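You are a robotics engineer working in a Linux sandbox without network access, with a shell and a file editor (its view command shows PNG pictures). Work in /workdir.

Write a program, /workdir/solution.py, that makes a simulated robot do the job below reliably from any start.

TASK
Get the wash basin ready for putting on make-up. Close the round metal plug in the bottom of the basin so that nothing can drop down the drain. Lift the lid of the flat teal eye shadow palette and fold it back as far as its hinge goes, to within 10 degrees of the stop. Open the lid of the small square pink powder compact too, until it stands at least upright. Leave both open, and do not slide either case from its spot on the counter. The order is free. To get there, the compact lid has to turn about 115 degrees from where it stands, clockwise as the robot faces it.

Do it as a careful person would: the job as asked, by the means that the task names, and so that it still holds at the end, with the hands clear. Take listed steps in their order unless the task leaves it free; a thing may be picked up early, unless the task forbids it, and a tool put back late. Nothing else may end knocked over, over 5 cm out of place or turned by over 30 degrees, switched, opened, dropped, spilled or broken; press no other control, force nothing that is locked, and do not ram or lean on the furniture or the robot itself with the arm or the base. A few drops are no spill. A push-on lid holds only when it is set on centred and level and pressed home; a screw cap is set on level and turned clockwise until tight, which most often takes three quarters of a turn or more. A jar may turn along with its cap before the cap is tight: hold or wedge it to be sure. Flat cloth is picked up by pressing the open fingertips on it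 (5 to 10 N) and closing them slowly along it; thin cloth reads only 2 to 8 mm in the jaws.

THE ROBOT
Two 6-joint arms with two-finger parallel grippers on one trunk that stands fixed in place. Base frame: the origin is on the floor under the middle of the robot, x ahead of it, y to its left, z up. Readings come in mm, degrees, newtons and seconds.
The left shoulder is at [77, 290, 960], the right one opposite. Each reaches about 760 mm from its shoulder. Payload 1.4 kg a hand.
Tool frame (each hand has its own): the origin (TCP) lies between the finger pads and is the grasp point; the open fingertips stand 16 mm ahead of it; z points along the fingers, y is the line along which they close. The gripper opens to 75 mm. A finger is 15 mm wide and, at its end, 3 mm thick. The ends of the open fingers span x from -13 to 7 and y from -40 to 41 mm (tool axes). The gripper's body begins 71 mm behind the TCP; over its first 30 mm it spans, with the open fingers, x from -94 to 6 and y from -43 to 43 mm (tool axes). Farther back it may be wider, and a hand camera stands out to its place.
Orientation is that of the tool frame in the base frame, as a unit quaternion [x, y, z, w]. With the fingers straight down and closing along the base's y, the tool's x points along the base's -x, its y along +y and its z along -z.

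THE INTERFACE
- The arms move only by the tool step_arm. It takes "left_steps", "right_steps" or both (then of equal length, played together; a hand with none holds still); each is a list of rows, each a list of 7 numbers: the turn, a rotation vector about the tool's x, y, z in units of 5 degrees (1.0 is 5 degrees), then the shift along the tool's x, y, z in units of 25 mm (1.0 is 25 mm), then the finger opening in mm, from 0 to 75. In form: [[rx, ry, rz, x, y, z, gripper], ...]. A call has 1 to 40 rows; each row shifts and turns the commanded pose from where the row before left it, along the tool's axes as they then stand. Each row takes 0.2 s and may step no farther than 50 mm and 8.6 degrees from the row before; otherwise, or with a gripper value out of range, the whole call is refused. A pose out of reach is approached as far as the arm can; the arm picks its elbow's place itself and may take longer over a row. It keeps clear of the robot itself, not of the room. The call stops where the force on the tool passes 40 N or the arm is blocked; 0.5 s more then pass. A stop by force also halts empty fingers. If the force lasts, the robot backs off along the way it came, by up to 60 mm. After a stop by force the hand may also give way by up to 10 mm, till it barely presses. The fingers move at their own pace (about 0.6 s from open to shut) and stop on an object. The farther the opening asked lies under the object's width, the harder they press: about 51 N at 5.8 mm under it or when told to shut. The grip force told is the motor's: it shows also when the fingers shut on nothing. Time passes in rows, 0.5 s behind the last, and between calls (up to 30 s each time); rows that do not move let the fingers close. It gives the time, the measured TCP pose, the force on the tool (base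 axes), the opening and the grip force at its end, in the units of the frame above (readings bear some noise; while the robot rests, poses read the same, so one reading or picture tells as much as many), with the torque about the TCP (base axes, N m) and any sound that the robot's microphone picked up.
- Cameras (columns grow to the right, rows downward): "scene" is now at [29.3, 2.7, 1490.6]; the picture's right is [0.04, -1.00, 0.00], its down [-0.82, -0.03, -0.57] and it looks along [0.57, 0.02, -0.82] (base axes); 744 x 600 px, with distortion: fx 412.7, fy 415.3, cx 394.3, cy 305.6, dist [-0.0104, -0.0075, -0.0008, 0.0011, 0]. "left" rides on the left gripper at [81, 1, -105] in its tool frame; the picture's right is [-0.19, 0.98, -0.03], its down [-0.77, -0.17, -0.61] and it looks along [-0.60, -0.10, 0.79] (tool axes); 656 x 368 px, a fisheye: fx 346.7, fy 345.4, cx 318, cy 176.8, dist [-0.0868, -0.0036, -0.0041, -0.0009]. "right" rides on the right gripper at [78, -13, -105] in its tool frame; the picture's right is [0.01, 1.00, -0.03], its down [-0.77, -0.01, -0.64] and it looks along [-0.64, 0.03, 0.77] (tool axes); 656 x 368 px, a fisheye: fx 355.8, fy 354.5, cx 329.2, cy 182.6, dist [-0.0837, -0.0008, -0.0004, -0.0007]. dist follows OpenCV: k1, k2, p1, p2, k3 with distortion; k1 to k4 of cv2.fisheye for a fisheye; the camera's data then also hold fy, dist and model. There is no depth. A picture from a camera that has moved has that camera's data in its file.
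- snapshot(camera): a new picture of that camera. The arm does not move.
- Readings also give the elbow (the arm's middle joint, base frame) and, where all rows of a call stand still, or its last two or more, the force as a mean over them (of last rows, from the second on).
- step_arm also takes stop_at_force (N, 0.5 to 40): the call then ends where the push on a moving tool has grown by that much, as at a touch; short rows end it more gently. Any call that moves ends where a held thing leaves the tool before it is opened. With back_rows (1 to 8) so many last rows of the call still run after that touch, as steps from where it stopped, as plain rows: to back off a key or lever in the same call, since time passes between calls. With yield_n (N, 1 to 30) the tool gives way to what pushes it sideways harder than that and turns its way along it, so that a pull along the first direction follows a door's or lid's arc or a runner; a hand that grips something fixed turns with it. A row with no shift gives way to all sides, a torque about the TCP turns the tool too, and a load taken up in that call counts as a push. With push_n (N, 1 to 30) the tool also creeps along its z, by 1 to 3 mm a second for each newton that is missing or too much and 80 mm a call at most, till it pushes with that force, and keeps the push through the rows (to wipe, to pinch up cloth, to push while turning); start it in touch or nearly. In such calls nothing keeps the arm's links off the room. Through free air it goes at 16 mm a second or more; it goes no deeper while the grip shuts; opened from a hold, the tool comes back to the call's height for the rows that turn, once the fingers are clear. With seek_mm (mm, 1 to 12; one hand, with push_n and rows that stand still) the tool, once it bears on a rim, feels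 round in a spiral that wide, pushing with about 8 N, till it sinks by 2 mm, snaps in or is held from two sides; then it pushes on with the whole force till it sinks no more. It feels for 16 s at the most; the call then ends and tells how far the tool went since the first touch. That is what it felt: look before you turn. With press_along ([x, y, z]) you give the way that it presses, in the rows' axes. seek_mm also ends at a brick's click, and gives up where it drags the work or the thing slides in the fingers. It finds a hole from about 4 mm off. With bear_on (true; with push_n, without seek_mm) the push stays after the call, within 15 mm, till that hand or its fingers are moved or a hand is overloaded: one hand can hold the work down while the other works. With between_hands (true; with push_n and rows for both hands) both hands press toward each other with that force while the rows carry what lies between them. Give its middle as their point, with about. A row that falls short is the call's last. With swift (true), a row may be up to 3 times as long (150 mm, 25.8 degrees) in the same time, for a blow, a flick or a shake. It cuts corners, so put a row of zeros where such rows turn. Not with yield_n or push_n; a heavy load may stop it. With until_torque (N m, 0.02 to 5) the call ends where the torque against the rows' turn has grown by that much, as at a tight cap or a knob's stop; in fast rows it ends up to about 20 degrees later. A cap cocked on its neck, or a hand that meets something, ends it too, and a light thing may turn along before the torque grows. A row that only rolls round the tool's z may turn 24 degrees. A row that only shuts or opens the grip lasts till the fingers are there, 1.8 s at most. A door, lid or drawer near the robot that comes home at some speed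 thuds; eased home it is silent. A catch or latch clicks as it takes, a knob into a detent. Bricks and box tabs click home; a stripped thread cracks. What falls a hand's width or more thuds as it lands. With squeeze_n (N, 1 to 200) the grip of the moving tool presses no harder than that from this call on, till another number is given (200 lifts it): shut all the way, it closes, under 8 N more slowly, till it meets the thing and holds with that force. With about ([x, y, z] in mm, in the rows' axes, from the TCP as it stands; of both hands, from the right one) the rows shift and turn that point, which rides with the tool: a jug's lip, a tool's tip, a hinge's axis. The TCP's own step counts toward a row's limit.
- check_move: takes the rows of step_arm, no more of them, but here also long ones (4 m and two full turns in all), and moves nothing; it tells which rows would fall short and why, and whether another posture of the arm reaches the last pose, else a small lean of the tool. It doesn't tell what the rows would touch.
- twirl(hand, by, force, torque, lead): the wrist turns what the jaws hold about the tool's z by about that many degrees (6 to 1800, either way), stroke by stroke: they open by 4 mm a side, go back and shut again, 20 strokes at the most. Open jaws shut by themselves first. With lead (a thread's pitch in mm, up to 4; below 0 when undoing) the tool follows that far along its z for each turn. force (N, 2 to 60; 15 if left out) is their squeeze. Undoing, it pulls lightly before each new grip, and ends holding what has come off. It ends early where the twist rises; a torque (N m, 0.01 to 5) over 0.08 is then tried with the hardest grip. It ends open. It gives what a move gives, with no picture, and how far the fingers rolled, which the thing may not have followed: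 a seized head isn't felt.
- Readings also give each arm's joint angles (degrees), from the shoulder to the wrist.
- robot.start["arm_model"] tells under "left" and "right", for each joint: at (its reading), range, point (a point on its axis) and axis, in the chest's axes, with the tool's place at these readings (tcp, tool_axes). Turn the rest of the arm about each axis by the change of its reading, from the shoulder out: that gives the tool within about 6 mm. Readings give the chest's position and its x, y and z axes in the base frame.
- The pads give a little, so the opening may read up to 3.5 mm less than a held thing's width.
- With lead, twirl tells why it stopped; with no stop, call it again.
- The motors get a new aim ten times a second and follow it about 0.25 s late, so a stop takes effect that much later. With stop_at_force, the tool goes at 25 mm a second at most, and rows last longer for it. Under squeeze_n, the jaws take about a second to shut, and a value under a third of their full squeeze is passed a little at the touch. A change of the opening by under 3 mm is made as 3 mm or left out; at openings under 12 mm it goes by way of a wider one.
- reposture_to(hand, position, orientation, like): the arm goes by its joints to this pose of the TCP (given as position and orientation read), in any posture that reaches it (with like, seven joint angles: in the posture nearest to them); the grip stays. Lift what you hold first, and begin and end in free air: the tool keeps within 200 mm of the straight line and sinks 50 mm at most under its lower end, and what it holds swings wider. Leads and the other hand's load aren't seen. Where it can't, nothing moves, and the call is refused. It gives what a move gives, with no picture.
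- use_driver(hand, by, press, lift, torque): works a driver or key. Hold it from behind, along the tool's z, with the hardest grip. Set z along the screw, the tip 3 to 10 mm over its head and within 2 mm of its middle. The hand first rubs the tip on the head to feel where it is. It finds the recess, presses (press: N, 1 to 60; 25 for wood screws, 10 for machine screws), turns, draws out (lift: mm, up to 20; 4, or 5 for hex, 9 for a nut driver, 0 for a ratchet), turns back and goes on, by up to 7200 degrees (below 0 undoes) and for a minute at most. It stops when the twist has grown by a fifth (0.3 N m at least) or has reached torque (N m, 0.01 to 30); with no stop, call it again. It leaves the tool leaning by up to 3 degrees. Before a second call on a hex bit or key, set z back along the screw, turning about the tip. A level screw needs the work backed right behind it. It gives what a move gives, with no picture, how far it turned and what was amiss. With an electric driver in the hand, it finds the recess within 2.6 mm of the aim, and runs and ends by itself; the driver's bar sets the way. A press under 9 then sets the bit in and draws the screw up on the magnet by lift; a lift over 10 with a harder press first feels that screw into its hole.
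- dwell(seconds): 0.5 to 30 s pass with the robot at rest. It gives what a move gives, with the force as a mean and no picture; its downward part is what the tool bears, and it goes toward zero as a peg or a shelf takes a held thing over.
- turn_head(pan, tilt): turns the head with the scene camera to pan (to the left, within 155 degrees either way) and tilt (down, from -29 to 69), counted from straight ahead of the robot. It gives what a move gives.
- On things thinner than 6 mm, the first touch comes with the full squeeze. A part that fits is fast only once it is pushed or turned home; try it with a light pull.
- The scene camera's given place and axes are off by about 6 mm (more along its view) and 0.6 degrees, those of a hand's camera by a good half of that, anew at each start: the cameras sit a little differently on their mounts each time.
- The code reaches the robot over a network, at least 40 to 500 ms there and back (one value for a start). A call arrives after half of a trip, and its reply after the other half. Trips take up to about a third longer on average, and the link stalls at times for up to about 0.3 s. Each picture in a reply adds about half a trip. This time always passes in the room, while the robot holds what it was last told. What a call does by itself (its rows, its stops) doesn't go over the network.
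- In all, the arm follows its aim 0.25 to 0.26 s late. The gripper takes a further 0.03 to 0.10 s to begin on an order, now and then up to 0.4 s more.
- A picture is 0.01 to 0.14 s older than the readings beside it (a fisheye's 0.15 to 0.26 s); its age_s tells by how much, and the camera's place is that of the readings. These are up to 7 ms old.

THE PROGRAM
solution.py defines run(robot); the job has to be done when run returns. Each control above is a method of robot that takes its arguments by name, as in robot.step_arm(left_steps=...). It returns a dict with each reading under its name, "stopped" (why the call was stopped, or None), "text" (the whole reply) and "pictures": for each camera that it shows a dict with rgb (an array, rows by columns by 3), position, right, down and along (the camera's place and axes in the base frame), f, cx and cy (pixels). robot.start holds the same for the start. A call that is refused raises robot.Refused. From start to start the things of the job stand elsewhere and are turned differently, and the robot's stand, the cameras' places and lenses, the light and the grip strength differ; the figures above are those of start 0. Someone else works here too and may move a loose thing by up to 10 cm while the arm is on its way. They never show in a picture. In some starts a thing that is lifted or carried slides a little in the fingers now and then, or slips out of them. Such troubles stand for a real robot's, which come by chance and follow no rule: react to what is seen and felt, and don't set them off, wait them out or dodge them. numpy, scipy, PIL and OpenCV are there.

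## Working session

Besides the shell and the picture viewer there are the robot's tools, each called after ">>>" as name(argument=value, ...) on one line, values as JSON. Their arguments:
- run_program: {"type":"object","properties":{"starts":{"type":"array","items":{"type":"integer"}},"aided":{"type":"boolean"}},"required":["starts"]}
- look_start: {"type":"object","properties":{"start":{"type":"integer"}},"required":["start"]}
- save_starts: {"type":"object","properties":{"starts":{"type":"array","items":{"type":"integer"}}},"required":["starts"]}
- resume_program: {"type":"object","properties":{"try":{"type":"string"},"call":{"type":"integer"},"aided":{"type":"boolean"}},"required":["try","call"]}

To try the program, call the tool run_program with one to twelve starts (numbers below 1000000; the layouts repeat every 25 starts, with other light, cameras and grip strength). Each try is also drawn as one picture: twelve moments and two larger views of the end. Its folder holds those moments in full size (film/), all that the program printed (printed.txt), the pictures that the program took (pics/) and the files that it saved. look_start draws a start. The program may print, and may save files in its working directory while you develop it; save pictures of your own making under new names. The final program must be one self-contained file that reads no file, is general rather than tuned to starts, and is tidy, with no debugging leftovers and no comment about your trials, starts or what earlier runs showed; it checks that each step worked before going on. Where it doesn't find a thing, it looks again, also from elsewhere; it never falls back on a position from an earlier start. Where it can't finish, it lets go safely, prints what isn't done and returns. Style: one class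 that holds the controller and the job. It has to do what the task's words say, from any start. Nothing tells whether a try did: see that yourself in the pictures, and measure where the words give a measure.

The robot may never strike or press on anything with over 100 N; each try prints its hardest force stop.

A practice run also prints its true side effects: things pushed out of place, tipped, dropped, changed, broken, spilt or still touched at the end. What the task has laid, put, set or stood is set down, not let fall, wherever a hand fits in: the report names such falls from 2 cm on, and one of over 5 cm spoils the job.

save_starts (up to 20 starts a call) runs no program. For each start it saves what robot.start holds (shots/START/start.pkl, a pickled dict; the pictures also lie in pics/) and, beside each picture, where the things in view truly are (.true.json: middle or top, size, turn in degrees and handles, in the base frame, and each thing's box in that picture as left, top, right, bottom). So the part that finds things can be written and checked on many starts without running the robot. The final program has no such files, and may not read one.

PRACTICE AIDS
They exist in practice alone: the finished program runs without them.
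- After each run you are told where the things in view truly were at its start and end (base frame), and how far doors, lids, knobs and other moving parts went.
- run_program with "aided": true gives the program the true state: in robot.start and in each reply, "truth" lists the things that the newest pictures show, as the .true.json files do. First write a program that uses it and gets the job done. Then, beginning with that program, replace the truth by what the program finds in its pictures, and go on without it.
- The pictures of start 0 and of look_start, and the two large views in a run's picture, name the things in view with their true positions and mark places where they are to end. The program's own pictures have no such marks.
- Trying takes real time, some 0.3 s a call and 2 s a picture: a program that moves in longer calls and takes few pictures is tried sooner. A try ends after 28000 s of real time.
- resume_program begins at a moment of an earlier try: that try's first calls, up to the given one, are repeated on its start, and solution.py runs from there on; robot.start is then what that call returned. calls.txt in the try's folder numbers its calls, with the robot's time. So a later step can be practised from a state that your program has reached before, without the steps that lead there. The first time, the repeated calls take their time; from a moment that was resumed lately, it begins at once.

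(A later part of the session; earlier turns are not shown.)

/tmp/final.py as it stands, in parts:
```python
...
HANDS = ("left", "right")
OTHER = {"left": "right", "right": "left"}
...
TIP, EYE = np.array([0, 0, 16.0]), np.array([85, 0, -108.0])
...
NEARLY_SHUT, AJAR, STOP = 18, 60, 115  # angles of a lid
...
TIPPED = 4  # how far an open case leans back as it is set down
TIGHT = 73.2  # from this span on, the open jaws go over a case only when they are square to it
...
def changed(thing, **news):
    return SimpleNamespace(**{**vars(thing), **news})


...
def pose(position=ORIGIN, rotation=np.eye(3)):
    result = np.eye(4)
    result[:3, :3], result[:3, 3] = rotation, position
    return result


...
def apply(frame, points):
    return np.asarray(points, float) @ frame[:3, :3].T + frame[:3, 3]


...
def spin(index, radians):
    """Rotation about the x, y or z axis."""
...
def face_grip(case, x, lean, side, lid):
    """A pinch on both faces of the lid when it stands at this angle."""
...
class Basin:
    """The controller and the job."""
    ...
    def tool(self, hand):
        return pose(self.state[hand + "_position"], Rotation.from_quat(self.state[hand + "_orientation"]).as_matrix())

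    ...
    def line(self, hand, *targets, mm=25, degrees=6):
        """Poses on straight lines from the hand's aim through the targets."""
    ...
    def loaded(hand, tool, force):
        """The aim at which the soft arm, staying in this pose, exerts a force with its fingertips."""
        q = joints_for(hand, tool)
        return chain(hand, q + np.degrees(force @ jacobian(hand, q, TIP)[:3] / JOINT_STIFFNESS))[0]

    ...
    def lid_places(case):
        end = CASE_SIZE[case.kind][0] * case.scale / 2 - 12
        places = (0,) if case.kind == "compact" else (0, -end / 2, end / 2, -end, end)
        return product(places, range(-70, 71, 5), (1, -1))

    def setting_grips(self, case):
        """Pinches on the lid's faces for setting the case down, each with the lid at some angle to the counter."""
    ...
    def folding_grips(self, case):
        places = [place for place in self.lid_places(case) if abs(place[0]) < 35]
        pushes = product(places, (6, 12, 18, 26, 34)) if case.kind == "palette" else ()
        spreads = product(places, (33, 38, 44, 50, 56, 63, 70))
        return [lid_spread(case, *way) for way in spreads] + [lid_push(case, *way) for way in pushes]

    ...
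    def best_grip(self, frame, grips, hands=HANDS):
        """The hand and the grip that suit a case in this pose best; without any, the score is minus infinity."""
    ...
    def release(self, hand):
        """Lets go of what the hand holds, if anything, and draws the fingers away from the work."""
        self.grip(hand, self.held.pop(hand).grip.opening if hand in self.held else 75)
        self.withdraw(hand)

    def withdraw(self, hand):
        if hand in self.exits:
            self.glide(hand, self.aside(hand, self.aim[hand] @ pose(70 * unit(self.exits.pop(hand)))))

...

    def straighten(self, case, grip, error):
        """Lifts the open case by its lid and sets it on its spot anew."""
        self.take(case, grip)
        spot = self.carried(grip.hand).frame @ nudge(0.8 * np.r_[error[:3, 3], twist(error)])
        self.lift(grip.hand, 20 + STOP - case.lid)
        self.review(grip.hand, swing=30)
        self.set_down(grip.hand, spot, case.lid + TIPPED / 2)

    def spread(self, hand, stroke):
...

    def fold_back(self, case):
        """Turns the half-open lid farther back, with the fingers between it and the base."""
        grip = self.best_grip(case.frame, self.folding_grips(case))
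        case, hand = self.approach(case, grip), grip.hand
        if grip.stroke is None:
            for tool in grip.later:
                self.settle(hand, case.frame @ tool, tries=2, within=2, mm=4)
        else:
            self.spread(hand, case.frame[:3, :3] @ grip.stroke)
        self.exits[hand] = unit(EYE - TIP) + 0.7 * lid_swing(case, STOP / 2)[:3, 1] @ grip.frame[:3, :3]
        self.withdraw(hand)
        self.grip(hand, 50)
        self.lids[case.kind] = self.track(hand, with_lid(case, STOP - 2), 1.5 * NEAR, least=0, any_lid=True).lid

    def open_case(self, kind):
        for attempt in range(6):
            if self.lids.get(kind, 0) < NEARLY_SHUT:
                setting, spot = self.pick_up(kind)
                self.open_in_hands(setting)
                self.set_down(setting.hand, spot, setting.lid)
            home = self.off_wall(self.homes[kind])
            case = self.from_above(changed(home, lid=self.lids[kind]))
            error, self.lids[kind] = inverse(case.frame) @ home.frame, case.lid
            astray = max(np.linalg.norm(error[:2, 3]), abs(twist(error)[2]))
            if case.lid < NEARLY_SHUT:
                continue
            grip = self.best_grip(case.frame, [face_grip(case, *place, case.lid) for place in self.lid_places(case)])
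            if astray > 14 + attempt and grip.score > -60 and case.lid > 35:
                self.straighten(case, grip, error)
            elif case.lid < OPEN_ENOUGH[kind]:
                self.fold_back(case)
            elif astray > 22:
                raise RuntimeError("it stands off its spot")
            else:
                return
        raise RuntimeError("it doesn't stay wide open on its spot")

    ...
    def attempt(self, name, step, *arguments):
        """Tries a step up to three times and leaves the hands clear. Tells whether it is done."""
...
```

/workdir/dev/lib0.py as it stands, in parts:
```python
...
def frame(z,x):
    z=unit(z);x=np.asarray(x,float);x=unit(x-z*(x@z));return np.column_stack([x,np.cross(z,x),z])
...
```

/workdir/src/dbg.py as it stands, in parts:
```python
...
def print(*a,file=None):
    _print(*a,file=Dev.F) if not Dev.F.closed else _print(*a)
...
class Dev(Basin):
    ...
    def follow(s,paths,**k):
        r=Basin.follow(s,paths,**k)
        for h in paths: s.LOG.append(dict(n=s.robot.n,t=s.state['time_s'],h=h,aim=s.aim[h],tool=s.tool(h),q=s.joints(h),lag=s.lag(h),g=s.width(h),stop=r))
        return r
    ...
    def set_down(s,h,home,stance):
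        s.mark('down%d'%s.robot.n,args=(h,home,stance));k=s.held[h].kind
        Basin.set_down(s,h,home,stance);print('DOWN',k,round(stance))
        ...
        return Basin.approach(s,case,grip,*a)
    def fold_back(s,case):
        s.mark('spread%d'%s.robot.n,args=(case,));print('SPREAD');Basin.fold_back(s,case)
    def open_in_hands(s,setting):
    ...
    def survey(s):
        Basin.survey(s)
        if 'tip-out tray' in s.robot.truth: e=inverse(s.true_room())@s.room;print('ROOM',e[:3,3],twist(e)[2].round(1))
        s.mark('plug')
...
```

>>> resume_program(try="131_start379", call=281)

```text
start 379: the program ran to its end; ended at 521 s after 8 calls; force stops 0; side effects: palette tipped; palette was pushed out of place; palette is still touched; picture: runs/136_start379/film.png
truly, at the start (base frame, mm): basin stopper middle [586.0, -1.0, 710.0], slid to 14.0 (shut 0.0, open 14.0); compact lid middle [631.0, 307.0, 824.0], turned to -0.0 degrees (shut 0.0, open 115.0); compact lid middle [320.0, -63.0, 822.0], turned to -0.0 degrees (shut 0.0, open 115.0); framed picture middle [230.0, -708.0, 930.0], turned -130.0 degrees; body lotion bottle middle [179.0, -653.0, 849.0], turned -142.0 degrees; sprayer trigger middle [316.0, -438.0, 695.0], turned to -0.0 degrees (shut 0.0, open 9.0); bidet sprayer middle [349.0, -453.0, 674.0], turned 140.0 degrees; flush lever middle [193.0, -456.0, 695.0], turned to -0.0 degrees (shut 0.0, open 32.0); bath soap box middle [573.0, -279.0, 1065.0], turned -130.0 degrees; soap pump middle [527.0, -197.0, 982.0], slid to -0.0 (shut 0.0, open 12.0); powder compact middle [320.0, -62.0, 813.0], turned -5.0 degrees; soap bottle middle [524.0, -204.0, 885.0], turned -150.0 degrees; tip-out tray middle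 [458.0, 160.0, 675.0], turned to -0.0 degrees (shut 0.0, open 40.0); eye shadow palette middle [631.0, 307.0, 814.0], turned 149.0 degrees; tank lid middle [166.0, -664.0, 748.0], turned 140.0 degrees; small rubber duck middle [609.0, -221.0, 1068.0], turned -160.0 degrees
truly, at the end (base frame, mm): basin stopper middle [586.0, -1.0, 696.0], slid to -0.0 (shut 0.0, open 14.0); compact lid middle [449.0, 60.0, 1029.0], turned to -0.0 degrees (shut 0.0, open 115.0); compact lid middle [321.0, -27.0, 842.0], turned to 115.0 degrees (shut 0.0, open 115.0); eye shadow palette middle [446.0, 50.0, 1029.0], turned 165.0 degrees; soap pump middle [527.0, -197.0, 982.0], slid to -0.0 (shut 0.0, open 12.0); powder compact middle [317.0, -67.0, 813.0], turned -5.0 degrees; soap bottle middle [524.0, -204.0, 885.0], turned -150.0 degrees; small rubber duck middle [609.0, -221.0, 1068.0], turned -160.0 degrees; drain lift rod middle [697.0, -133.0, 899.0], slid to 20.0 (shut 0.0, open 20.0); hot basin tap middle [720.0, -80.0, 856.0], turned to 0.0 degrees (shut 0.0, open 120.0); bath soap box middle [573.0, -279.0, 1065.0], turned -130.0 degrees; toothbrush middle [656.0, -214.0, 1140.0], turned -40.0 degrees; fan switch middle [634.0, 392.0, 1203.0], turned to -0.0 degrees (shut 0.0, open 50.0); bathroom light switch middle [594.0, 426.0, 1212.0], turned to 50.0 degrees (shut 0.0, open 50.0); tip-out tray middle [458.0, 160.0, 675.0], turned to -0.0 degrees (shut 0.0, open 40.0)
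truly, parts that move: basin stopper slides from 0 (shut) to 14 (open) mm: 14 at the start, -0 to 14 on the way, -0 at the end; compact lid turns from 0 (shut) to 115 (open) degrees: -0 at the start, -0 to -0 on the way, -0 at the end; compact lid turns from 0 (shut) to 115 (open) degrees: -0 at the start, -0 to -0 on the way, -0 at the end; sprayer trigger turns from 0 (shut) to 9 (open) degrees: -0 at the start, -0 to -0 on the way, -0 at the end; flush lever turns from 0 (shut) to 32 (open) degrees: -0 at the start, -0 to -0 on the way, -0 at the end; soap pump slides from 0 (shut) to 12 (open) mm: -0 at the start, -0 to -0 on the way, -0 at the end; tip-out tray turns from 0 (shut) to 40 (open) degrees: -0 at the start, -0 to -0 on the way, -0 at the end; compact lid turns from 0 (shut) to 115 (open) degrees: -0 at the start, -0 to -0 on the way, -0 at the end
open  rel [-1.6  0.1 -6.8] [0.5 2.5 0. ] r moved 4.6 | 75.0 [-2.  4. -2.] | 74.4 [-1. -6. -1.]
pull 3  rel [-2.2  0.3 -5.9] [0.3 2.1 0. ] r moved 3.8 | 75.0 [-1.  2. -2.] | 74.4 [-1. -2. -1.]
pull 6  rel [-3.8  0.4 -0.6] [-0.7  0.8  0.1] r moved 1.9 | 75.0 [-2. -1. -2.] | 74.4 [-0. -1.  0.]
pull 9  rel [-6.2  1.7  3.9] [-1.2 -1.   0. ] r moved 7.1 | 75.0 [ 4. -2.  2.] | 74.4 [2. 4. 3.]
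pull 12  rel [-8.9  1.8 12.7] [-1.9 -3.9  0. ] r moved 15.2 | 75.0 [-4. -3. -2.] | 74.4 [-1.  2.  1.]
pull 15  rel [-42.6 -23.7  52.4] [ -3.  -16.3  -5.7] r moved 61.3 | 75.0 [ 2. -0. -1.] | 74.4 [-1.  1. -0.]
```

```bash
cd /workdir && cat dev/ed.py; grep -n "def release\|def straighten\|def fold_back\|def open_case\|def folding_grips" src/*.py; python - <<'E'
import glob
def sub(a,b):
    hits=[p for p in glob.glob('/workdir/src/[a-g]_*.py') if a in open(p).read()]
    assert len(hits)==1 and open(hits[0]).read().count(a)==1,(a,hits)
    s=open(hits[0]).read();open(hits[0],'w').write(s.replace(a,b))
sub('''        self.grip(hand, self.held.pop(hand).grip.opening if hand in self.held else 75)
        self.withdraw(hand)
''','''        held = self.held.pop(hand, None)
        self.grip(hand, held.grip.opening if held else 75)
        if held and self.held and held.width > TIGHT:
            self.pull_off(hand, self.tool(hand)[:3, :3] @ held.grip.frame[:3, :3].T @ held.grip.normal)
        self.withdraw(hand)

    def pull_off(self, hand, outward):
        """Draws the open jaws off a case that may stick in them, while the hand that holds it pulls back."""
        def apart():
            return (apply(self.tool(hand), TIP) - apply(self.tool(OTHER[hand]), TIP)) @ outward

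        aims, start = dict(self.aim), apart()
        for force in (*range(2, 19, 2), 0):
            self.follow({side: self.line(side, self.loaded(side, aims[side], sense * force * outward), mm=8)
                         for side, sense in ((hand, 1), (OTHER[hand], -1))})
            if apart() > start + 15:
                return
        raise RuntimeError(f"the case sticks in the open {hand} jaws")
''')
sub('''        self.set_down(grip.hand, spot, case.lid + TIPPED / 2)
''','''        self.set_down(grip.hand, spot, grip.stance)
''')
sub('''    def straighten(self, case, grip, error):
''','''    def lid_grip(self, case, stance):
        """The best pinch on the open lid's faces for standing the lid at this angle to the counter."""
        grips = [face_grip(case, *place, case.lid) for place in self.lid_places(case)]
        grips = [changed(grip, stance=stance, later=[face_grip(case, *grip.place, stance).frame]) for grip in grips]
        return self.best_grip(case.frame, grips)

    def straighten(self, case, grip, error):
''')
sub('''    def fold_back(self, case):
        """Turns the half-open lid farther back, with the fingers between it and the base."""
        grip = self.best_grip(case.frame, self.folding_grips(case))
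''','''    def fold_back(self, case, error):
        """Turns the half-open lid farther back, with the fingers between it and the base if they get there."""
        grip = self.best_grip(case.frame, self.folding_grips(case))
        if grip.score == -np.inf:
            return self.straighten(case, self.lid_grip(case, STOP), error)
''')
sub('''            grip = self.best_grip(case.frame, [face_grip(case, *place, case.lid) for place in self.lid_places(case)])
''','''            grip = self.lid_grip(case, case.lid + TIPPED / 2)
''')
sub('''                self.fold_back(case)
''','''                self.fold_back(case, error)
''')
p='/workdir/src/dbg.py';s=open(p).read().replace("def fold_back(s,case):","def fold_back(s,case,error):").replace("Basin.fold_back(s,case)","Basin.fold_back(s,case,error)");open(p,'w').write(s)
E
cat > dev/j18.py <<'E'
def pull_off(s,h,o):
    n=s.robot.n;T={k:apply(s.tool(k),TIP) for k in HANDS};Basin.pull_off(s,h,o);print('PULL',h,2*(s.robot.n-n),'N',*[apply(s.tool(k),TIP)-T[k] for k in HANDS])
Dev.pull_off=pull_off
def job(b):
    c=b.robot.truth['basin stopper']['centre']
    if c[1]>300: Dev.setting_grips=lambda s,case:[g for g in Basin.setting_grips(s,case) if g.lid==103]
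    b.survey()
    b.attempt("palette", b.open_case, "palette")
E
src/mk j18; awk 'length>120' /tmp/final.py; cat > /tmp/a.py <<'E'
exec(open('/tmp/v.py').read())
b=Basin.__new__(Basin);b.held={};b.bottle_front=20
b.room=pose([540,347,800],spin(2,np.radians(-6)))
c=NS(kind='palette',scale=1.,lid=0,frame=pose([476.3,601.3,800],spin(2,np.radians(302.4))))
for lid in (40,60,80,95,105):
    k=changed(c,lid=lid);print(lid,b.best_grip(k.frame,b.folding_grips(k)).score,b.lid_grip(k,STOP).score,b.lid_grip(k,lid+2).score)
E
python /tmp/a.py
```

```text
def sub(p,*prs):
    p='/workdir/'+p;s=open(p).read()
    for a,b in zip(prs[::2],prs[1::2]):
        assert a in s,(p,a);s=s.replace(a,b)
    open(p,'w').write(s)
def cut(p,a,b,new):
    p='/workdir/'+p;s=open(p).read();i=s.index(a);j=s.index(b,i+1) if b else len(s);open(p,'w').write(s[:i]+new+s[j:])
src/dbg.py:62:    def fold_back(s,case):
src/dbg.py:73:    def open_case(s,kind):
src/e_case.py:46:    def folding_grips(self, case):
src/e_case.py:205:    def release(self, hand):
src/g_run.py:124:    def straighten(self, case, grip, error):
src/g_run.py:141:    def fold_back(self, case):
src/g_run.py:155:    def open_case(self, kind):
undefined: set() unused: {'time'}
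40 -inf -inf -inf
60 -inf -inf -inf
80 -inf -inf -inf
95 -inf 24.5 24.5
105 -inf 25.0 25.0
```

>>> run_program(starts=[379,304,54,329,318,371,321], aided=true)

```text
start 379: the program ran to its end; ended at 473 s after 276 calls; force stops 0; side effects: none; picture: runs/137_start379/film.png
truly, at the start (base frame, mm): basin stopper middle [586.0, -1.0, 710.0], slid to 14.0 (shut 0.0, open 14.0); compact lid middle [631.0, 307.0, 824.0], turned to -0.0 degrees (shut 0.0, open 115.0); compact lid middle [320.0, -63.0, 822.0], turned to -0.0 degrees (shut 0.0, open 115.0); framed picture middle [230.0, -708.0, 930.0], turned -130.0 degrees; body lotion bottle middle [179.0, -653.0, 849.0], turned -142.0 degrees; sprayer trigger middle [316.0, -438.0, 695.0], turned to -0.0 degrees (shut 0.0, open 9.0); bidet sprayer middle [349.0, -453.0, 674.0], turned 140.0 degrees; flush lever middle [193.0, -456.0, 695.0], turned to -0.0 degrees (shut 0.0, open 32.0); bath soap box middle [573.0, -279.0, 1065.0], turned -130.0 degrees; soap pump middle [527.0, -197.0, 982.0], slid to -0.0 (shut 0.0, open 12.0); powder compact middle [320.0, -62.0, 813.0], turned -5.0 degrees; soap bottle middle [524.0, -204.0, 885.0], turned -150.0 degrees; tip-out tray middle [458.0, 160.0, 675.0], turned to -0.0 degrees (shut 0.0, open 40.0); eye shadow palette middle [631.0, 307.0, 814.0], turned 149.0 degrees; tank lid middle [166.0, -664.0, 748.0], turned 140.0 degrees; small rubber duck middle [609.0, -221.0, 1068.0], turned -160.0 degrees
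truly, at the end (base frame, mm): basin stopper middle [586.0, -1.0, 710.0], slid to 14.0 (shut 0.0, open 14.0); compact lid middle [605.0, 258.0, 853.0], turned to 114.9 degrees (shut 0.0, open 115.0); compact lid middle [320.0, -63.0, 822.0], turned to -0.0 degrees (shut 0.0, open 115.0); bathroom light switch middle [594.0, 426.0, 1212.0], turned to 50.0 degrees (shut 0.0, open 50.0); fan switch middle [634.0, 392.0, 1203.0], turned to -0.0 degrees (shut 0.0, open 50.0); toothbrush middle [656.0, -214.0, 1140.0], turned -40.0 degrees; bath soap box middle [573.0, -279.0, 1065.0], turned -130.0 degrees; small rubber duck middle [609.0, -221.0, 1068.0], turned -160.0 degrees; right mirror door middle [533.0, -259.0, 1738.0], slid to 0.0 (shut 0.0, open 225.0); soap pump middle [527.0, -197.0, 982.0], slid to -0.0 (shut 0.0, open 12.0)
truly, parts that move: basin stopper slides from 0 (shut) to 14 (open) mm: 14 at the start, 14 to 14 on the way, 14 at the end; compact lid turns from 0 (shut) to 115 (open) degrees: -0 at the start, -0 to -0 on the way, -0 at the end; compact lid turns from 0 (shut) to 115 (open) degrees: -0 at the start, -0 to -0 on the way, -0 at the end; sprayer trigger turns from 0 (shut) to 9 (open) degrees: -0 at the start, -0 to -0 on the way, -0 at the end; flush lever turns from 0 (shut) to 32 (open) degrees: -0 at the start, -0 to -0 on the way, -0 at the end; soap pump slides from 0 (shut) to 12 (open) mm: -0 at the start, -0 to -0 on the way, -0 at the end; tip-out tray turns from 0 (shut) to 40 (open) degrees: -0 at the start, -0 to -0 on the way, -0 at the end; bathroom light switch turns from 0 (shut) to 50 (open) degrees: 50 at the start, 50 to 50 on the way, 50 at the end

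start 304: the program ran to its end; ended at 417 s after 235 calls; force stops 0; side effects: none; picture: runs/137_start304/film.png
truly, at the start (base frame, mm): basin stopper middle [586.0, -1.0, 710.0], slid to 14.0 (shut 0.0, open 14.0); compact lid middle [631.0, 307.0, 824.0], turned to -0.0 degrees (shut 0.0, open 115.0); compact lid middle [320.0, -63.0, 822.0], turned to -0.0 degrees (shut 0.0, open 115.0); framed picture middle [230.0, -708.0, 930.0], turned -130.0 degrees; body lotion bottle middle [179.0, -653.0, 849.0], turned -142.0 degrees; sprayer trigger middle [316.0, -438.0, 695.0], turned to -0.0 degrees (shut 0.0, open 9.0); bidet sprayer middle [349.0, -453.0, 674.0], turned 140.0 degrees; flush lever middle [193.0, -456.0, 695.0], turned to -0.0 degrees (shut 0.0, open 32.0); bath soap box middle [573.0, -279.0, 1065.0], turned -130.0 degrees; soap pump middle [527.0, -197.0, 982.0], slid to -0.0 (shut 0.0, open 12.0); soap bottle middle [524.0, -204.0, 885.0], turned -150.0 degrees; powder compact middle [320.0, -62.0, 813.0], turned -5.0 degrees; tank lid middle [166.0, -664.0, 748.0], turned 140.0 degrees; tip-out tray middle [458.0, 160.0, 675.0], turned to -0.0 degrees (shut 0.0, open 40.0); eye shadow palette middle [631.0, 307.0, 814.0], turned 149.0 degrees; small rubber duck middle [609.0, -221.0, 1068.0], turned -160.0 degrees
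truly, at the end (base frame, mm): basin stopper middle [586.0, -1.0, 710.0], slid to 14.0 (shut 0.0, open 14.0); compact lid middle [607.0, 257.0, 853.0], turned to 115.0 degrees (shut 0.0, open 115.0); compact lid middle [320.0, -63.0, 822.0], turned to -0.0 degrees (shut 0.0, open 115.0); bathroom light switch middle [594.0, 426.0, 1212.0], turned to 50.0 degrees (shut 0.0, open 50.0); fan switch middle [634.0, 392.0, 1203.0], turned to -0.0 degrees (shut 0.0, open 50.0); toothbrush middle [656.0, -214.0, 1140.0], turned -40.0 degrees; bath soap box middle [573.0, -279.0, 1065.0], turned -130.0 degrees; small rubber duck middle [609.0, -221.0, 1068.0], turned -160.0 degrees; right mirror door middle [533.0, -259.0, 1738.0], slid to 0.0 (shut 0.0, open 225.0); soap pump middle [527.0, -197.0, 982.0], slid to -0.0 (shut 0.0, open 12.0)
truly, parts that move: basin stopper slides from 0 (shut) to 14 (open) mm: 14 at the start, 14 to 14 on the way, 14 at the end; compact lid turns from 0 (shut) to 115 (open) degrees: -0 at the start, -0 to -0 on the way, -0 at the end; compact lid turns from 0 (shut) to 115 (open) degrees: -0 at the start, -0 to -0 on the way, -0 at the end; sprayer trigger turns from 0 (shut) to 9 (open) degrees: -0 at the start, -0 to -0 on the way, -0 at the end; flush lever turns from 0 (shut) to 32 (open) degrees: -0 at the start, -0 to -0 on the way, -0 at the end; soap pump slides from 0 (shut) to 12 (open) mm: -0 at the start, -0 to -0 on the way, -0 at the end; tip-out tray turns from 0 (shut) to 40 (open) degrees: -0 at the start, -0 to -0 on the way, -0 at the end; bathroom light switch turns from 0 (shut) to 50 (open) degrees: 50 at the start, 50 to 50 on the way, 50 at the end

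start 54: the program ran to its end; ended at 330 s after 231 calls; force stops 0; side effects: none; picture: runs/137_start54/film.png
truly, at the start (base frame, mm): basin stopper middle [586.0, -1.0, 710.0], slid to 14.0 (shut 0.0, open 14.0); compact lid middle [631.0, 307.0, 824.0], turned to -0.0 degrees (shut 0.0, open 115.0); compact lid middle [320.0, -63.0, 822.0], turned to -0.0 degrees (shut 0.0, open 115.0); framed picture middle [230.0, -708.0, 930.0], turned -130.0 degrees; powder compact middle [320.0, -62.0, 813.0], turned -5.0 degrees; body lotion bottle middle [179.0, -653.0, 849.0], turned -142.0 degrees; sprayer trigger middle [316.0, -438.0, 695.0], turned to -0.0 degrees (shut 0.0, open 9.0); bidet sprayer middle [349.0, -453.0, 674.0], turned 140.0 degrees; flush lever middle [193.0, -456.0, 695.0], turned to -0.0 degrees (shut 0.0, open 32.0); bath soap box middle [573.0, -279.0, 1065.0], turned -130.0 degrees; soap pump middle [527.0, -197.0, 982.0], slid to -0.0 (shut 0.0, open 12.0); soap bottle middle [524.0, -204.0, 885.0], turned -150.0 degrees; tip-out tray middle [458.0, 160.0, 675.0], turned to -0.0 degrees (shut 0.0, open 40.0); tank lid middle [166.0, -664.0, 748.0], turned 140.0 degrees; small rubber duck middle [609.0, -221.0, 1068.0], turned -160.0 degrees; eye shadow palette middle [631.0, 307.0, 814.0], turned 149.0 degrees
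truly, at the end (base frame, mm): basin stopper middle [586.0, -1.0, 710.0], slid to 14.0 (shut 0.0, open 14.0); compact lid middle [593.0, 255.0, 853.0], turned to 115.0 degrees (shut 0.0, open 115.0); compact lid middle [320.0, -63.0, 822.0], turned to -0.0 degrees (shut 0.0, open 115.0); bathroom light switch middle [594.0, 426.0, 1212.0], turned to 50.0 degrees (shut 0.0, open 50.0); fan switch middle [634.0, 392.0, 1203.0], turned to -0.0 degrees (shut 0.0, open 50.0); toothbrush middle [656.0, -214.0, 1140.0], turned -40.0 degrees; bath soap box middle [573.0, -279.0, 1065.0], turned -130.0 degrees; small rubber duck middle [609.0, -221.0, 1068.0], turned -160.0 degrees; right mirror door middle [533.0, -259.0, 1738.0], slid to 0.0 (shut 0.0, open 225.0); soap pump middle [527.0, -197.0, 982.0], slid to -0.0 (shut 0.0, open 12.0)
truly, parts that move: basin stopper slides from 0 (shut) to 14 (open) mm: 14 at the start, 14 to 14 on the way, 14 at the end; compact lid turns from 0 (shut) to 115 (open) degrees: -0 at the start, -0 to -0 on the way, -0 at the end; compact lid turns from 0 (shut) to 115 (open) degrees: -0 at the start, -0 to -0 on the way, -0 at the end; sprayer trigger turns from 0 (shut) to 9 (open) degrees: -0 at the start, -0 to -0 on the way, -0 at the end; flush lever turns from 0 (shut) to 32 (open) degrees: -0 at the start, -0 to -0 on the way, -0 at the end; soap pump slides from 0 (shut) to 12 (open) mm: -0 at the start, -0 to -0 on the way, -0 at the end; tip-out tray turns from 0 (shut) to 40 (open) degrees: -0 at the start, -0 to -0 on the way, -0 at the end; bathroom light switch turns from 0 (shut) to 50 (open) degrees: 50 at the start, 50 to 50 on the way, 50 at the end

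start 329: the program ran to its end; ended at 318 s after 219 calls; force stops 0; side effects: none; picture: runs/137_start329/film.png
truly, at the start (base frame, mm): basin stopper middle [586.0, -1.0, 710.0], slid to 14.0 (shut 0.0, open 14.0); compact lid middle [631.0, 307.0, 824.0], turned to -0.0 degrees (shut 0.0, open 115.0); compact lid middle [320.0, -63.0, 822.0], turned to -0.0 degrees (shut 0.0, open 115.0); body lotion pump middle [171.0, -654.0, 954.0], slid to -0.0 (shut 0.0, open 12.0); framed picture middle [230.0, -708.0, 930.0], turned -130.0 degrees; body lotion bottle middle [179.0, -653.0, 849.0], turned -142.0 degrees; powder compact middle [320.0, -62.0, 813.0], turned -5.0 degrees; sprayer trigger middle [316.0, -438.0, 695.0], turned to -0.0 degrees (shut 0.0, open 9.0); bidet sprayer middle [349.0, -453.0, 674.0], turned 140.0 degrees; flush lever middle [193.0, -456.0, 695.0], turned to -0.0 degrees (shut 0.0, open 32.0); bath soap box middle [573.0, -279.0, 1065.0], turned -130.0 degrees; soap pump middle [527.0, -197.0, 982.0], slid to -0.0 (shut 0.0, open 12.0); soap bottle middle [524.0, -204.0, 885.0], turned -150.0 degrees; tip-out tray middle [458.0, 160.0, 675.0], turned to -0.0 degrees (shut 0.0, open 40.0); tank lid middle [166.0, -664.0, 748.0], turned 140.0 degrees; small rubber duck middle [609.0, -221.0, 1068.0], turned -160.0 degrees
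truly, at the end (base frame, mm): basin stopper middle [586.0, -1.0, 710.0], slid to 14.0 (shut 0.0, open 14.0); compact lid middle [594.0, 265.0, 853.0], turned to 115.0 degrees (shut 0.0, open 115.0); compact lid middle [320.0, -63.0, 822.0], turned to -0.0 degrees (shut 0.0, open 115.0); bathroom light switch middle [594.0, 426.0, 1212.0], turned to 50.0 degrees (shut 0.0, open 50.0); toothbrush middle [656.0, -214.0, 1140.0], turned -40.0 degrees; fan switch middle [634.0, 392.0, 1203.0], turned to -0.0 degrees (shut 0.0, open 50.0); bath soap box middle [573.0, -279.0, 1065.0], turned -130.0 degrees; small rubber duck middle [609.0, -221.0, 1068.0], turned -160.0 degrees; soap pump middle [527.0, -197.0, 982.0], slid to -0.0 (shut 0.0, open 12.0); right mirror door middle [533.0, -259.0, 1738.0], slid to 0.0 (shut 0.0, open 225.0)
truly, parts that move: basin stopper slides from 0 (shut) to 14 (open) mm: 14 at the start, 14 to 14 on the way, 14 at the end; compact lid turns from 0 (shut) to 115 (open) degrees: -0 at the start, -0 to -0 on the way, -0 at the end; compact lid turns from 0 (shut) to 115 (open) degrees: -0 at the start, -0 to -0 on the way, -0 at the end; body lotion pump slides from 0 (shut) to 12 (open) mm: -0 at the start, -0 to -0 on the way, -0 at the end; sprayer trigger turns from 0 (shut) to 9 (open) degrees: -0 at the start, -0 to -0 on the way, -0 at the end; flush lever turns from 0 (shut) to 32 (open) degrees: -0 at the start, -0 to -0 on the way, -0 at the end; soap pump slides from 0 (shut) to 12 (open) mm: -0 at the start, -0 to -0 on the way, -0 at the end; tip-out tray turns from 0 (shut) to 40 (open) degrees: -0 at the start, -0 to -0 on the way, -0 at the end

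start 318: the program ran to its end; ended at 332 s after 190 calls; force stops 0; side effects: none; picture: runs/137_start318/film.png
truly, at the start (base frame, mm): basin stopper middle [552.0, -23.0, 710.0], slid to 14.0 (shut 0.0, open 14.0); compact lid middle [758.0, 135.0, 825.0], turned to -0.0 degrees (shut 0.0, open 115.0); compact lid middle [314.0, -96.0, 822.0], turned to -0.0 degrees (shut 0.0, open 115.0); soap pump middle [468.0, -222.0, 982.0], slid to -0.0 (shut 0.0, open 12.0); powder compact middle [315.0, -96.0, 813.0], turned -102.0 degrees; soap bottle middle [462.0, -226.0, 885.0], turned -173.0 degrees; bath soap box middle [507.0, -298.0, 1065.0], turned -137.0 degrees; small rubber duck middle [548.0, -244.0, 1068.0], turned -167.0 degrees; cold basin tap middle [595.0, -192.0, 856.0], turned to 0.0 degrees (shut 0.0, open 120.0); toothbrush middle [596.0, -243.0, 1140.0], turned -47.0 degrees; tip-out tray middle [444.0, 152.0, 674.0], turned to -0.0 degrees (shut 0.0, open 40.0); drain lift rod middle [647.0, -167.0, 879.0], slid to -0.0 (shut 0.0, open 20.0); hot basin tap middle [676.0, -117.0, 856.0], turned to 0.0 degrees (shut 0.0, open 120.0); sprayer trigger middle [232.0, -425.0, 694.0], turned to -0.0 degrees (shut 0.0, open 9.0); bidet sprayer middle [263.0, -444.0, 674.0], turned 133.0 degrees
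truly, at the end (base frame, mm): basin stopper middle [552.0, -23.0, 710.0], slid to 14.0 (shut 0.0, open 14.0); compact lid middle [708.0, 134.0, 856.0], turned to 115.0 degrees (shut 0.0, open 115.0); compact lid middle [314.0, -96.0, 822.0], turned to -0.0 degrees (shut 0.0, open 115.0); toothbrush middle [596.0, -243.0, 1140.0], turned -47.0 degrees; bath soap box middle [507.0, -298.0, 1065.0], turned -137.0 degrees; small rubber duck middle [548.0, -244.0, 1068.0], turned -167.0 degrees; bathroom light switch middle [611.0, 400.0, 1212.0], turned to 50.0 degrees (shut 0.0, open 50.0); soap pump middle [468.0, -222.0, 982.0], slid to -0.0 (shut 0.0, open 12.0); fan switch middle [646.0, 362.0, 1203.0], turned to -0.0 degrees (shut 0.0, open 50.0); right mirror door middle [469.0, -273.0, 1738.0], slid to 0.0 (shut 0.0, open 225.0)
truly, parts that move: basin stopper slides from 0 (shut) to 14 (open) mm: 14 at the start, 14 to 14 on the way, 14 at the end; compact lid turns from 0 (shut) to 115 (open) degrees: -0 at the start, -0 to -0 on the way, -0 at the end; compact lid turns from 0 (shut) to 115 (open) degrees: -0 at the start, -0 to -0 on the way, -0 at the end; soap pump slides from 0 (shut) to 12 (open) mm: -0 at the start, -0 to -0 on the way, -0 at the end; cold basin tap turns from 0 (shut) to 120 (open) degrees: 0 at the start, 0 to 0 on the way, 0 at the end; tip-out tray turns from 0 (shut) to 40 (open) degrees: -0 at the start, -0 to -0 on the way, -0 at the end; drain lift rod slides from 0 (shut) to 20 (open) mm: -0 at the start, -0 to -0 on the way, -0 at the end; hot basin tap turns from 0 (shut) to 120 (open) degrees: 0 at the start, 0 to 0 on the way, 0 at the end

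start 371: the program ran to its end; ended at 384 s after 253 calls; force stops 0; side effects: palette tipped; palette was pushed out of place; picture: runs/137_start371/film.png
truly, at the start (base frame, mm): basin stopper middle [555.0, 357.0, 699.0], slid to 14.0 (shut 0.0, open 14.0); compact lid middle [491.0, 619.0, 813.0], turned to -0.0 degrees (shut 0.0, open 115.0); compact lid middle [351.0, 160.0, 811.0], turned to -0.0 degrees (shut 0.0, open 115.0); powder compact middle [350.0, 160.0, 802.0], turned 10.0 degrees; fan switch middle [370.0, 707.0, 1192.0], turned to -0.0 degrees (shut 0.0, open 50.0); bathroom light switch middle [318.0, 712.0, 1201.0], turned to 50.0 degrees (shut 0.0, open 50.0); eye shadow palette middle [491.0, 618.0, 804.0], turned 122.0 degrees; tip-out tray middle [358.0, 416.0, 663.0], turned to -0.0 degrees (shut 0.0, open 40.0); soap pump middle [660.0, 174.0, 971.0], slid to -0.0 (shut 0.0, open 12.0); soap bottle middle [659.0, 166.0, 874.0], turned -125.0 degrees; flush lever middle [493.0, -241.0, 683.0], turned to -0.0 degrees (shut 0.0, open 32.0)
truly, at the end (base frame, mm): basin stopper middle [555.0, 357.0, 694.0], slid to 9.0 (shut 0.0, open 14.0); compact lid middle [548.0, 389.0, 697.0], turned to 3.2 degrees (shut 0.0, open 115.0); compact lid middle [351.0, 160.0, 811.0], turned to -0.0 degrees (shut 0.0, open 115.0)
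truly, parts that move: basin stopper slides from 0 (shut) to 14 (open) mm: 14 at the start, 9 to 14 on the way, 9 at the end; compact lid turns from 0 (shut) to 115 (open) degrees: -0 at the start, -0 to -0 on the way, -0 at the end; compact lid turns from 0 (shut) to 115 (open) degrees: -0 at the start, -0 to -0 on the way, -0 at the end; fan switch turns from 0 (shut) to 50 (open) degrees: -0 at the start, -0 to -0 on the way, -0 at the end; bathroom light switch turns from 0 (shut) to 50 (open) degrees: 50 at the start, 50 to 50 on the way, 50 at the end; tip-out tray turns from 0 (shut) to 40 (open) degrees: -0 at the start, -0 to -0 on the way, -0 at the end; soap pump slides from 0 (shut) to 12 (open) mm: -0 at the start, -0 to -0 on the way, -0 at the end; flush lever turns from 0 (shut) to 32 (open) degrees: -0 at the start, -0 to -0 on the way, -0 at the end

start 321: the program ran to its end; ended at 321 s after 195 calls; force stops 0; side effects: none; picture: runs/137_start321/film.png
truly, at the start (base frame, mm): basin stopper middle [555.0, 357.0, 699.0], slid to 14.0 (shut 0.0, open 14.0); compact lid middle [491.0, 619.0, 813.0], turned to -0.0 degrees (shut 0.0, open 115.0); compact lid middle [351.0, 160.0, 811.0], turned to -0.0 degrees (shut 0.0, open 115.0); powder compact middle [350.0, 160.0, 802.0], turned 10.0 degrees; tip-out tray middle [358.0, 416.0, 663.0], turned to -0.0 degrees (shut 0.0, open 40.0); eye shadow palette middle [491.0, 618.0, 804.0], turned 122.0 degrees; soap pump middle [660.0, 174.0, 971.0], slid to -0.0 (shut 0.0, open 12.0); soap bottle middle [659.0, 166.0, 874.0], turned -125.0 degrees; cold basin tap middle [700.0, 260.0, 845.0], turned to 0.0 degrees (shut 0.0, open 120.0); hot basin tap middle [710.0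, 369.0, 845.0], turned to 0.0 degrees (shut 0.0, open 120.0); small rubber duck middle [700.0, 189.0, 1057.0], turned -126.0 degrees; drain lift rod middle [722.0, 313.0, 868.0], slid to -0.0 (shut 0.0, open 20.0); fan switch middle [370.0, 707.0, 1192.0], turned to -0.0 degrees (shut 0.0, open 50.0); bathroom light switch middle [318.0, 712.0, 1201.0], turned to 50.0 degrees (shut 0.0, open 50.0); bath soap box middle [704.0, 122.0, 1053.0], turned -96.0 degrees; toothbrush middle [734.0, 222.0, 1128.0], turned -6.0 degrees
truly, at the end (base frame, mm): basin stopper middle [555.0, 357.0, 699.0], slid to 14.0 (shut 0.0, open 14.0); compact lid middle [457.0, 596.0, 840.0], turned to 115.0 degrees (shut 0.0, open 115.0); compact lid middle [351.0, 160.0, 811.0], turned to -0.0 degrees (shut 0.0, open 115.0)
truly, parts that move: basin stopper slides from 0 (shut) to 14 (open) mm: 14 at the start, 14 to 14 on the way, 14 at the end; compact lid turns from 0 (shut) to 115 (open) degrees: -0 at the start, -0 to -0 on the way, -0 at the end; compact lid turns from 0 (shut) to 115 (open) degrees: -0 at the start, -0 to -0 on the way, -0 at the end; tip-out tray turns from 0 (shut) to 40 (open) degrees: -0 at the start, -0 to -0 on the way, -0 at the end; soap pump slides from 0 (shut) to 12 (open) mm: -0 at the start, -0 to -0 on the way, -0 at the end; cold basin tap turns from 0 (shut) to 120 (open) degrees: 0 at the start, 0 to 0 on the way, 0 at the end; hot basin tap turns from 0 (shut) to 120 (open) degrees: 0 at the start, 0 to 0 on the way, 0 at the end; drain lift rod slides from 0 (shut) to 20 (open) mm: -0 at the start, -0 to -0 on the way, -0 at the end
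```

```bash
cd /workdir && for d in $(ls -d runs/137_start*); do echo "== $d"; grep -E "PULL|Trying|Not done|SEEN|DOWN|SPREAD|TEXT|Error|FREE" $d/track.txt | cut -c1-170; done
```

```text
== runs/137_start304
PULL left 14 N [22.1 18.3  1.7] [ -2.9 -16.5 -23.4]
PULL left 4 N [ 4.8  7.  -2.8] [  0.3 -11.8 -16.8]
PULL right 10 N [-14.7  13.4  -3.4] [ 35.7 -23.7  -1.7]
DOWN palette 119
SEEN palette lid 117 [5. 0.] 0.0 true 115 off [ 6. -2.  0.] yaw -1
== runs/137_start318
PULL right 8 N [ 4.5  7.  -7.3] [14.8 -8.3  3.6]
DOWN palette 130
SEEN palette lid 111 [ 5. -7.] -1.0 true 115 off [ 5. -5.  0.] yaw -2
== runs/137_start321
DOWN palette 103
SEEN palette lid 102 [-6. -1.] -4.0 true 105 off [-2.  3.  0.] yaw 0
SPREAD
DOWN palette 115
SEEN palette lid 117 [10.  8.] 2.0 true 115 off [10.  8.  0.] yaw 4
== runs/137_start329
PULL left 8 N [25.5 16.8 -8.4] [-19.3 -33.4 -35.3]
PULL left 6 N [8.5 7.  1.4] [  0.1 -16.8 -26.8]
DOWN palette 113
Trying again: palette, as the case sticks in the open right jaws.
SEEN palette lid 117 [-5.  8.] -1.0 true 115 off [-6.  5.  0.] yaw -3
== runs/137_start371
57 TEXT stopped in row 4 (left hand): the held thing left the tool; the commanded pose is now the measured one
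Trying again: palette, as the palette has slipped from a hand.
Trying again, as the right hand has missed the palette.
Trying again, as the hands find no place to meet.
Trying again, as the hands find no place to meet.
Trying again, as the hands find no place to meet.
Trying again, as the hands find no place to meet.
Trying again, as the hands find no place to meet.
Trying again, as the hands find no place to meet.
Trying again, as the hands find no place to meet.
Not done: putting the palette back; its spot is out of reach, so it goes in the bowl.
DOWN palette 60
Trying again: palette, as the hands find no place to meet.
Not done: palette, as the scene camera has lost the palette.
== runs/137_start379
PULL left 10 N [18.5 22.  40.6] [ 15.3 -44.2 -51.4]
PULL left 6 N [ 7.2  3.3 -2.9] [ -0.9 -13.3  -9.7]
DOWN palette 113
Trying again: palette, as the case sticks in the open right jaws.
SEEN palette lid 113 [14.  7.] 1.0 true 114 off [14.  5.  0.] yaw 1
DOWN palette 115
SEEN palette lid 116 [3. 1.] 1.0 true 115 off [ 3. -1.  0.] yaw -0
== runs/137_start54
PULL left 8 N [15.9 15.3 -2.9] [ -0.3 -22.2 -24.2]
PULL left 4 N [ 8.8  6.4 -1.5] [ -2.4 -12.6 -16.5]
DOWN palette 113
Trying again: palette, as the case sticks in the open right jaws.
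SEEN palette lid 117 [-5. -3.] -1.0 true 115 off [-6. -5.  0.] yaw -3
```

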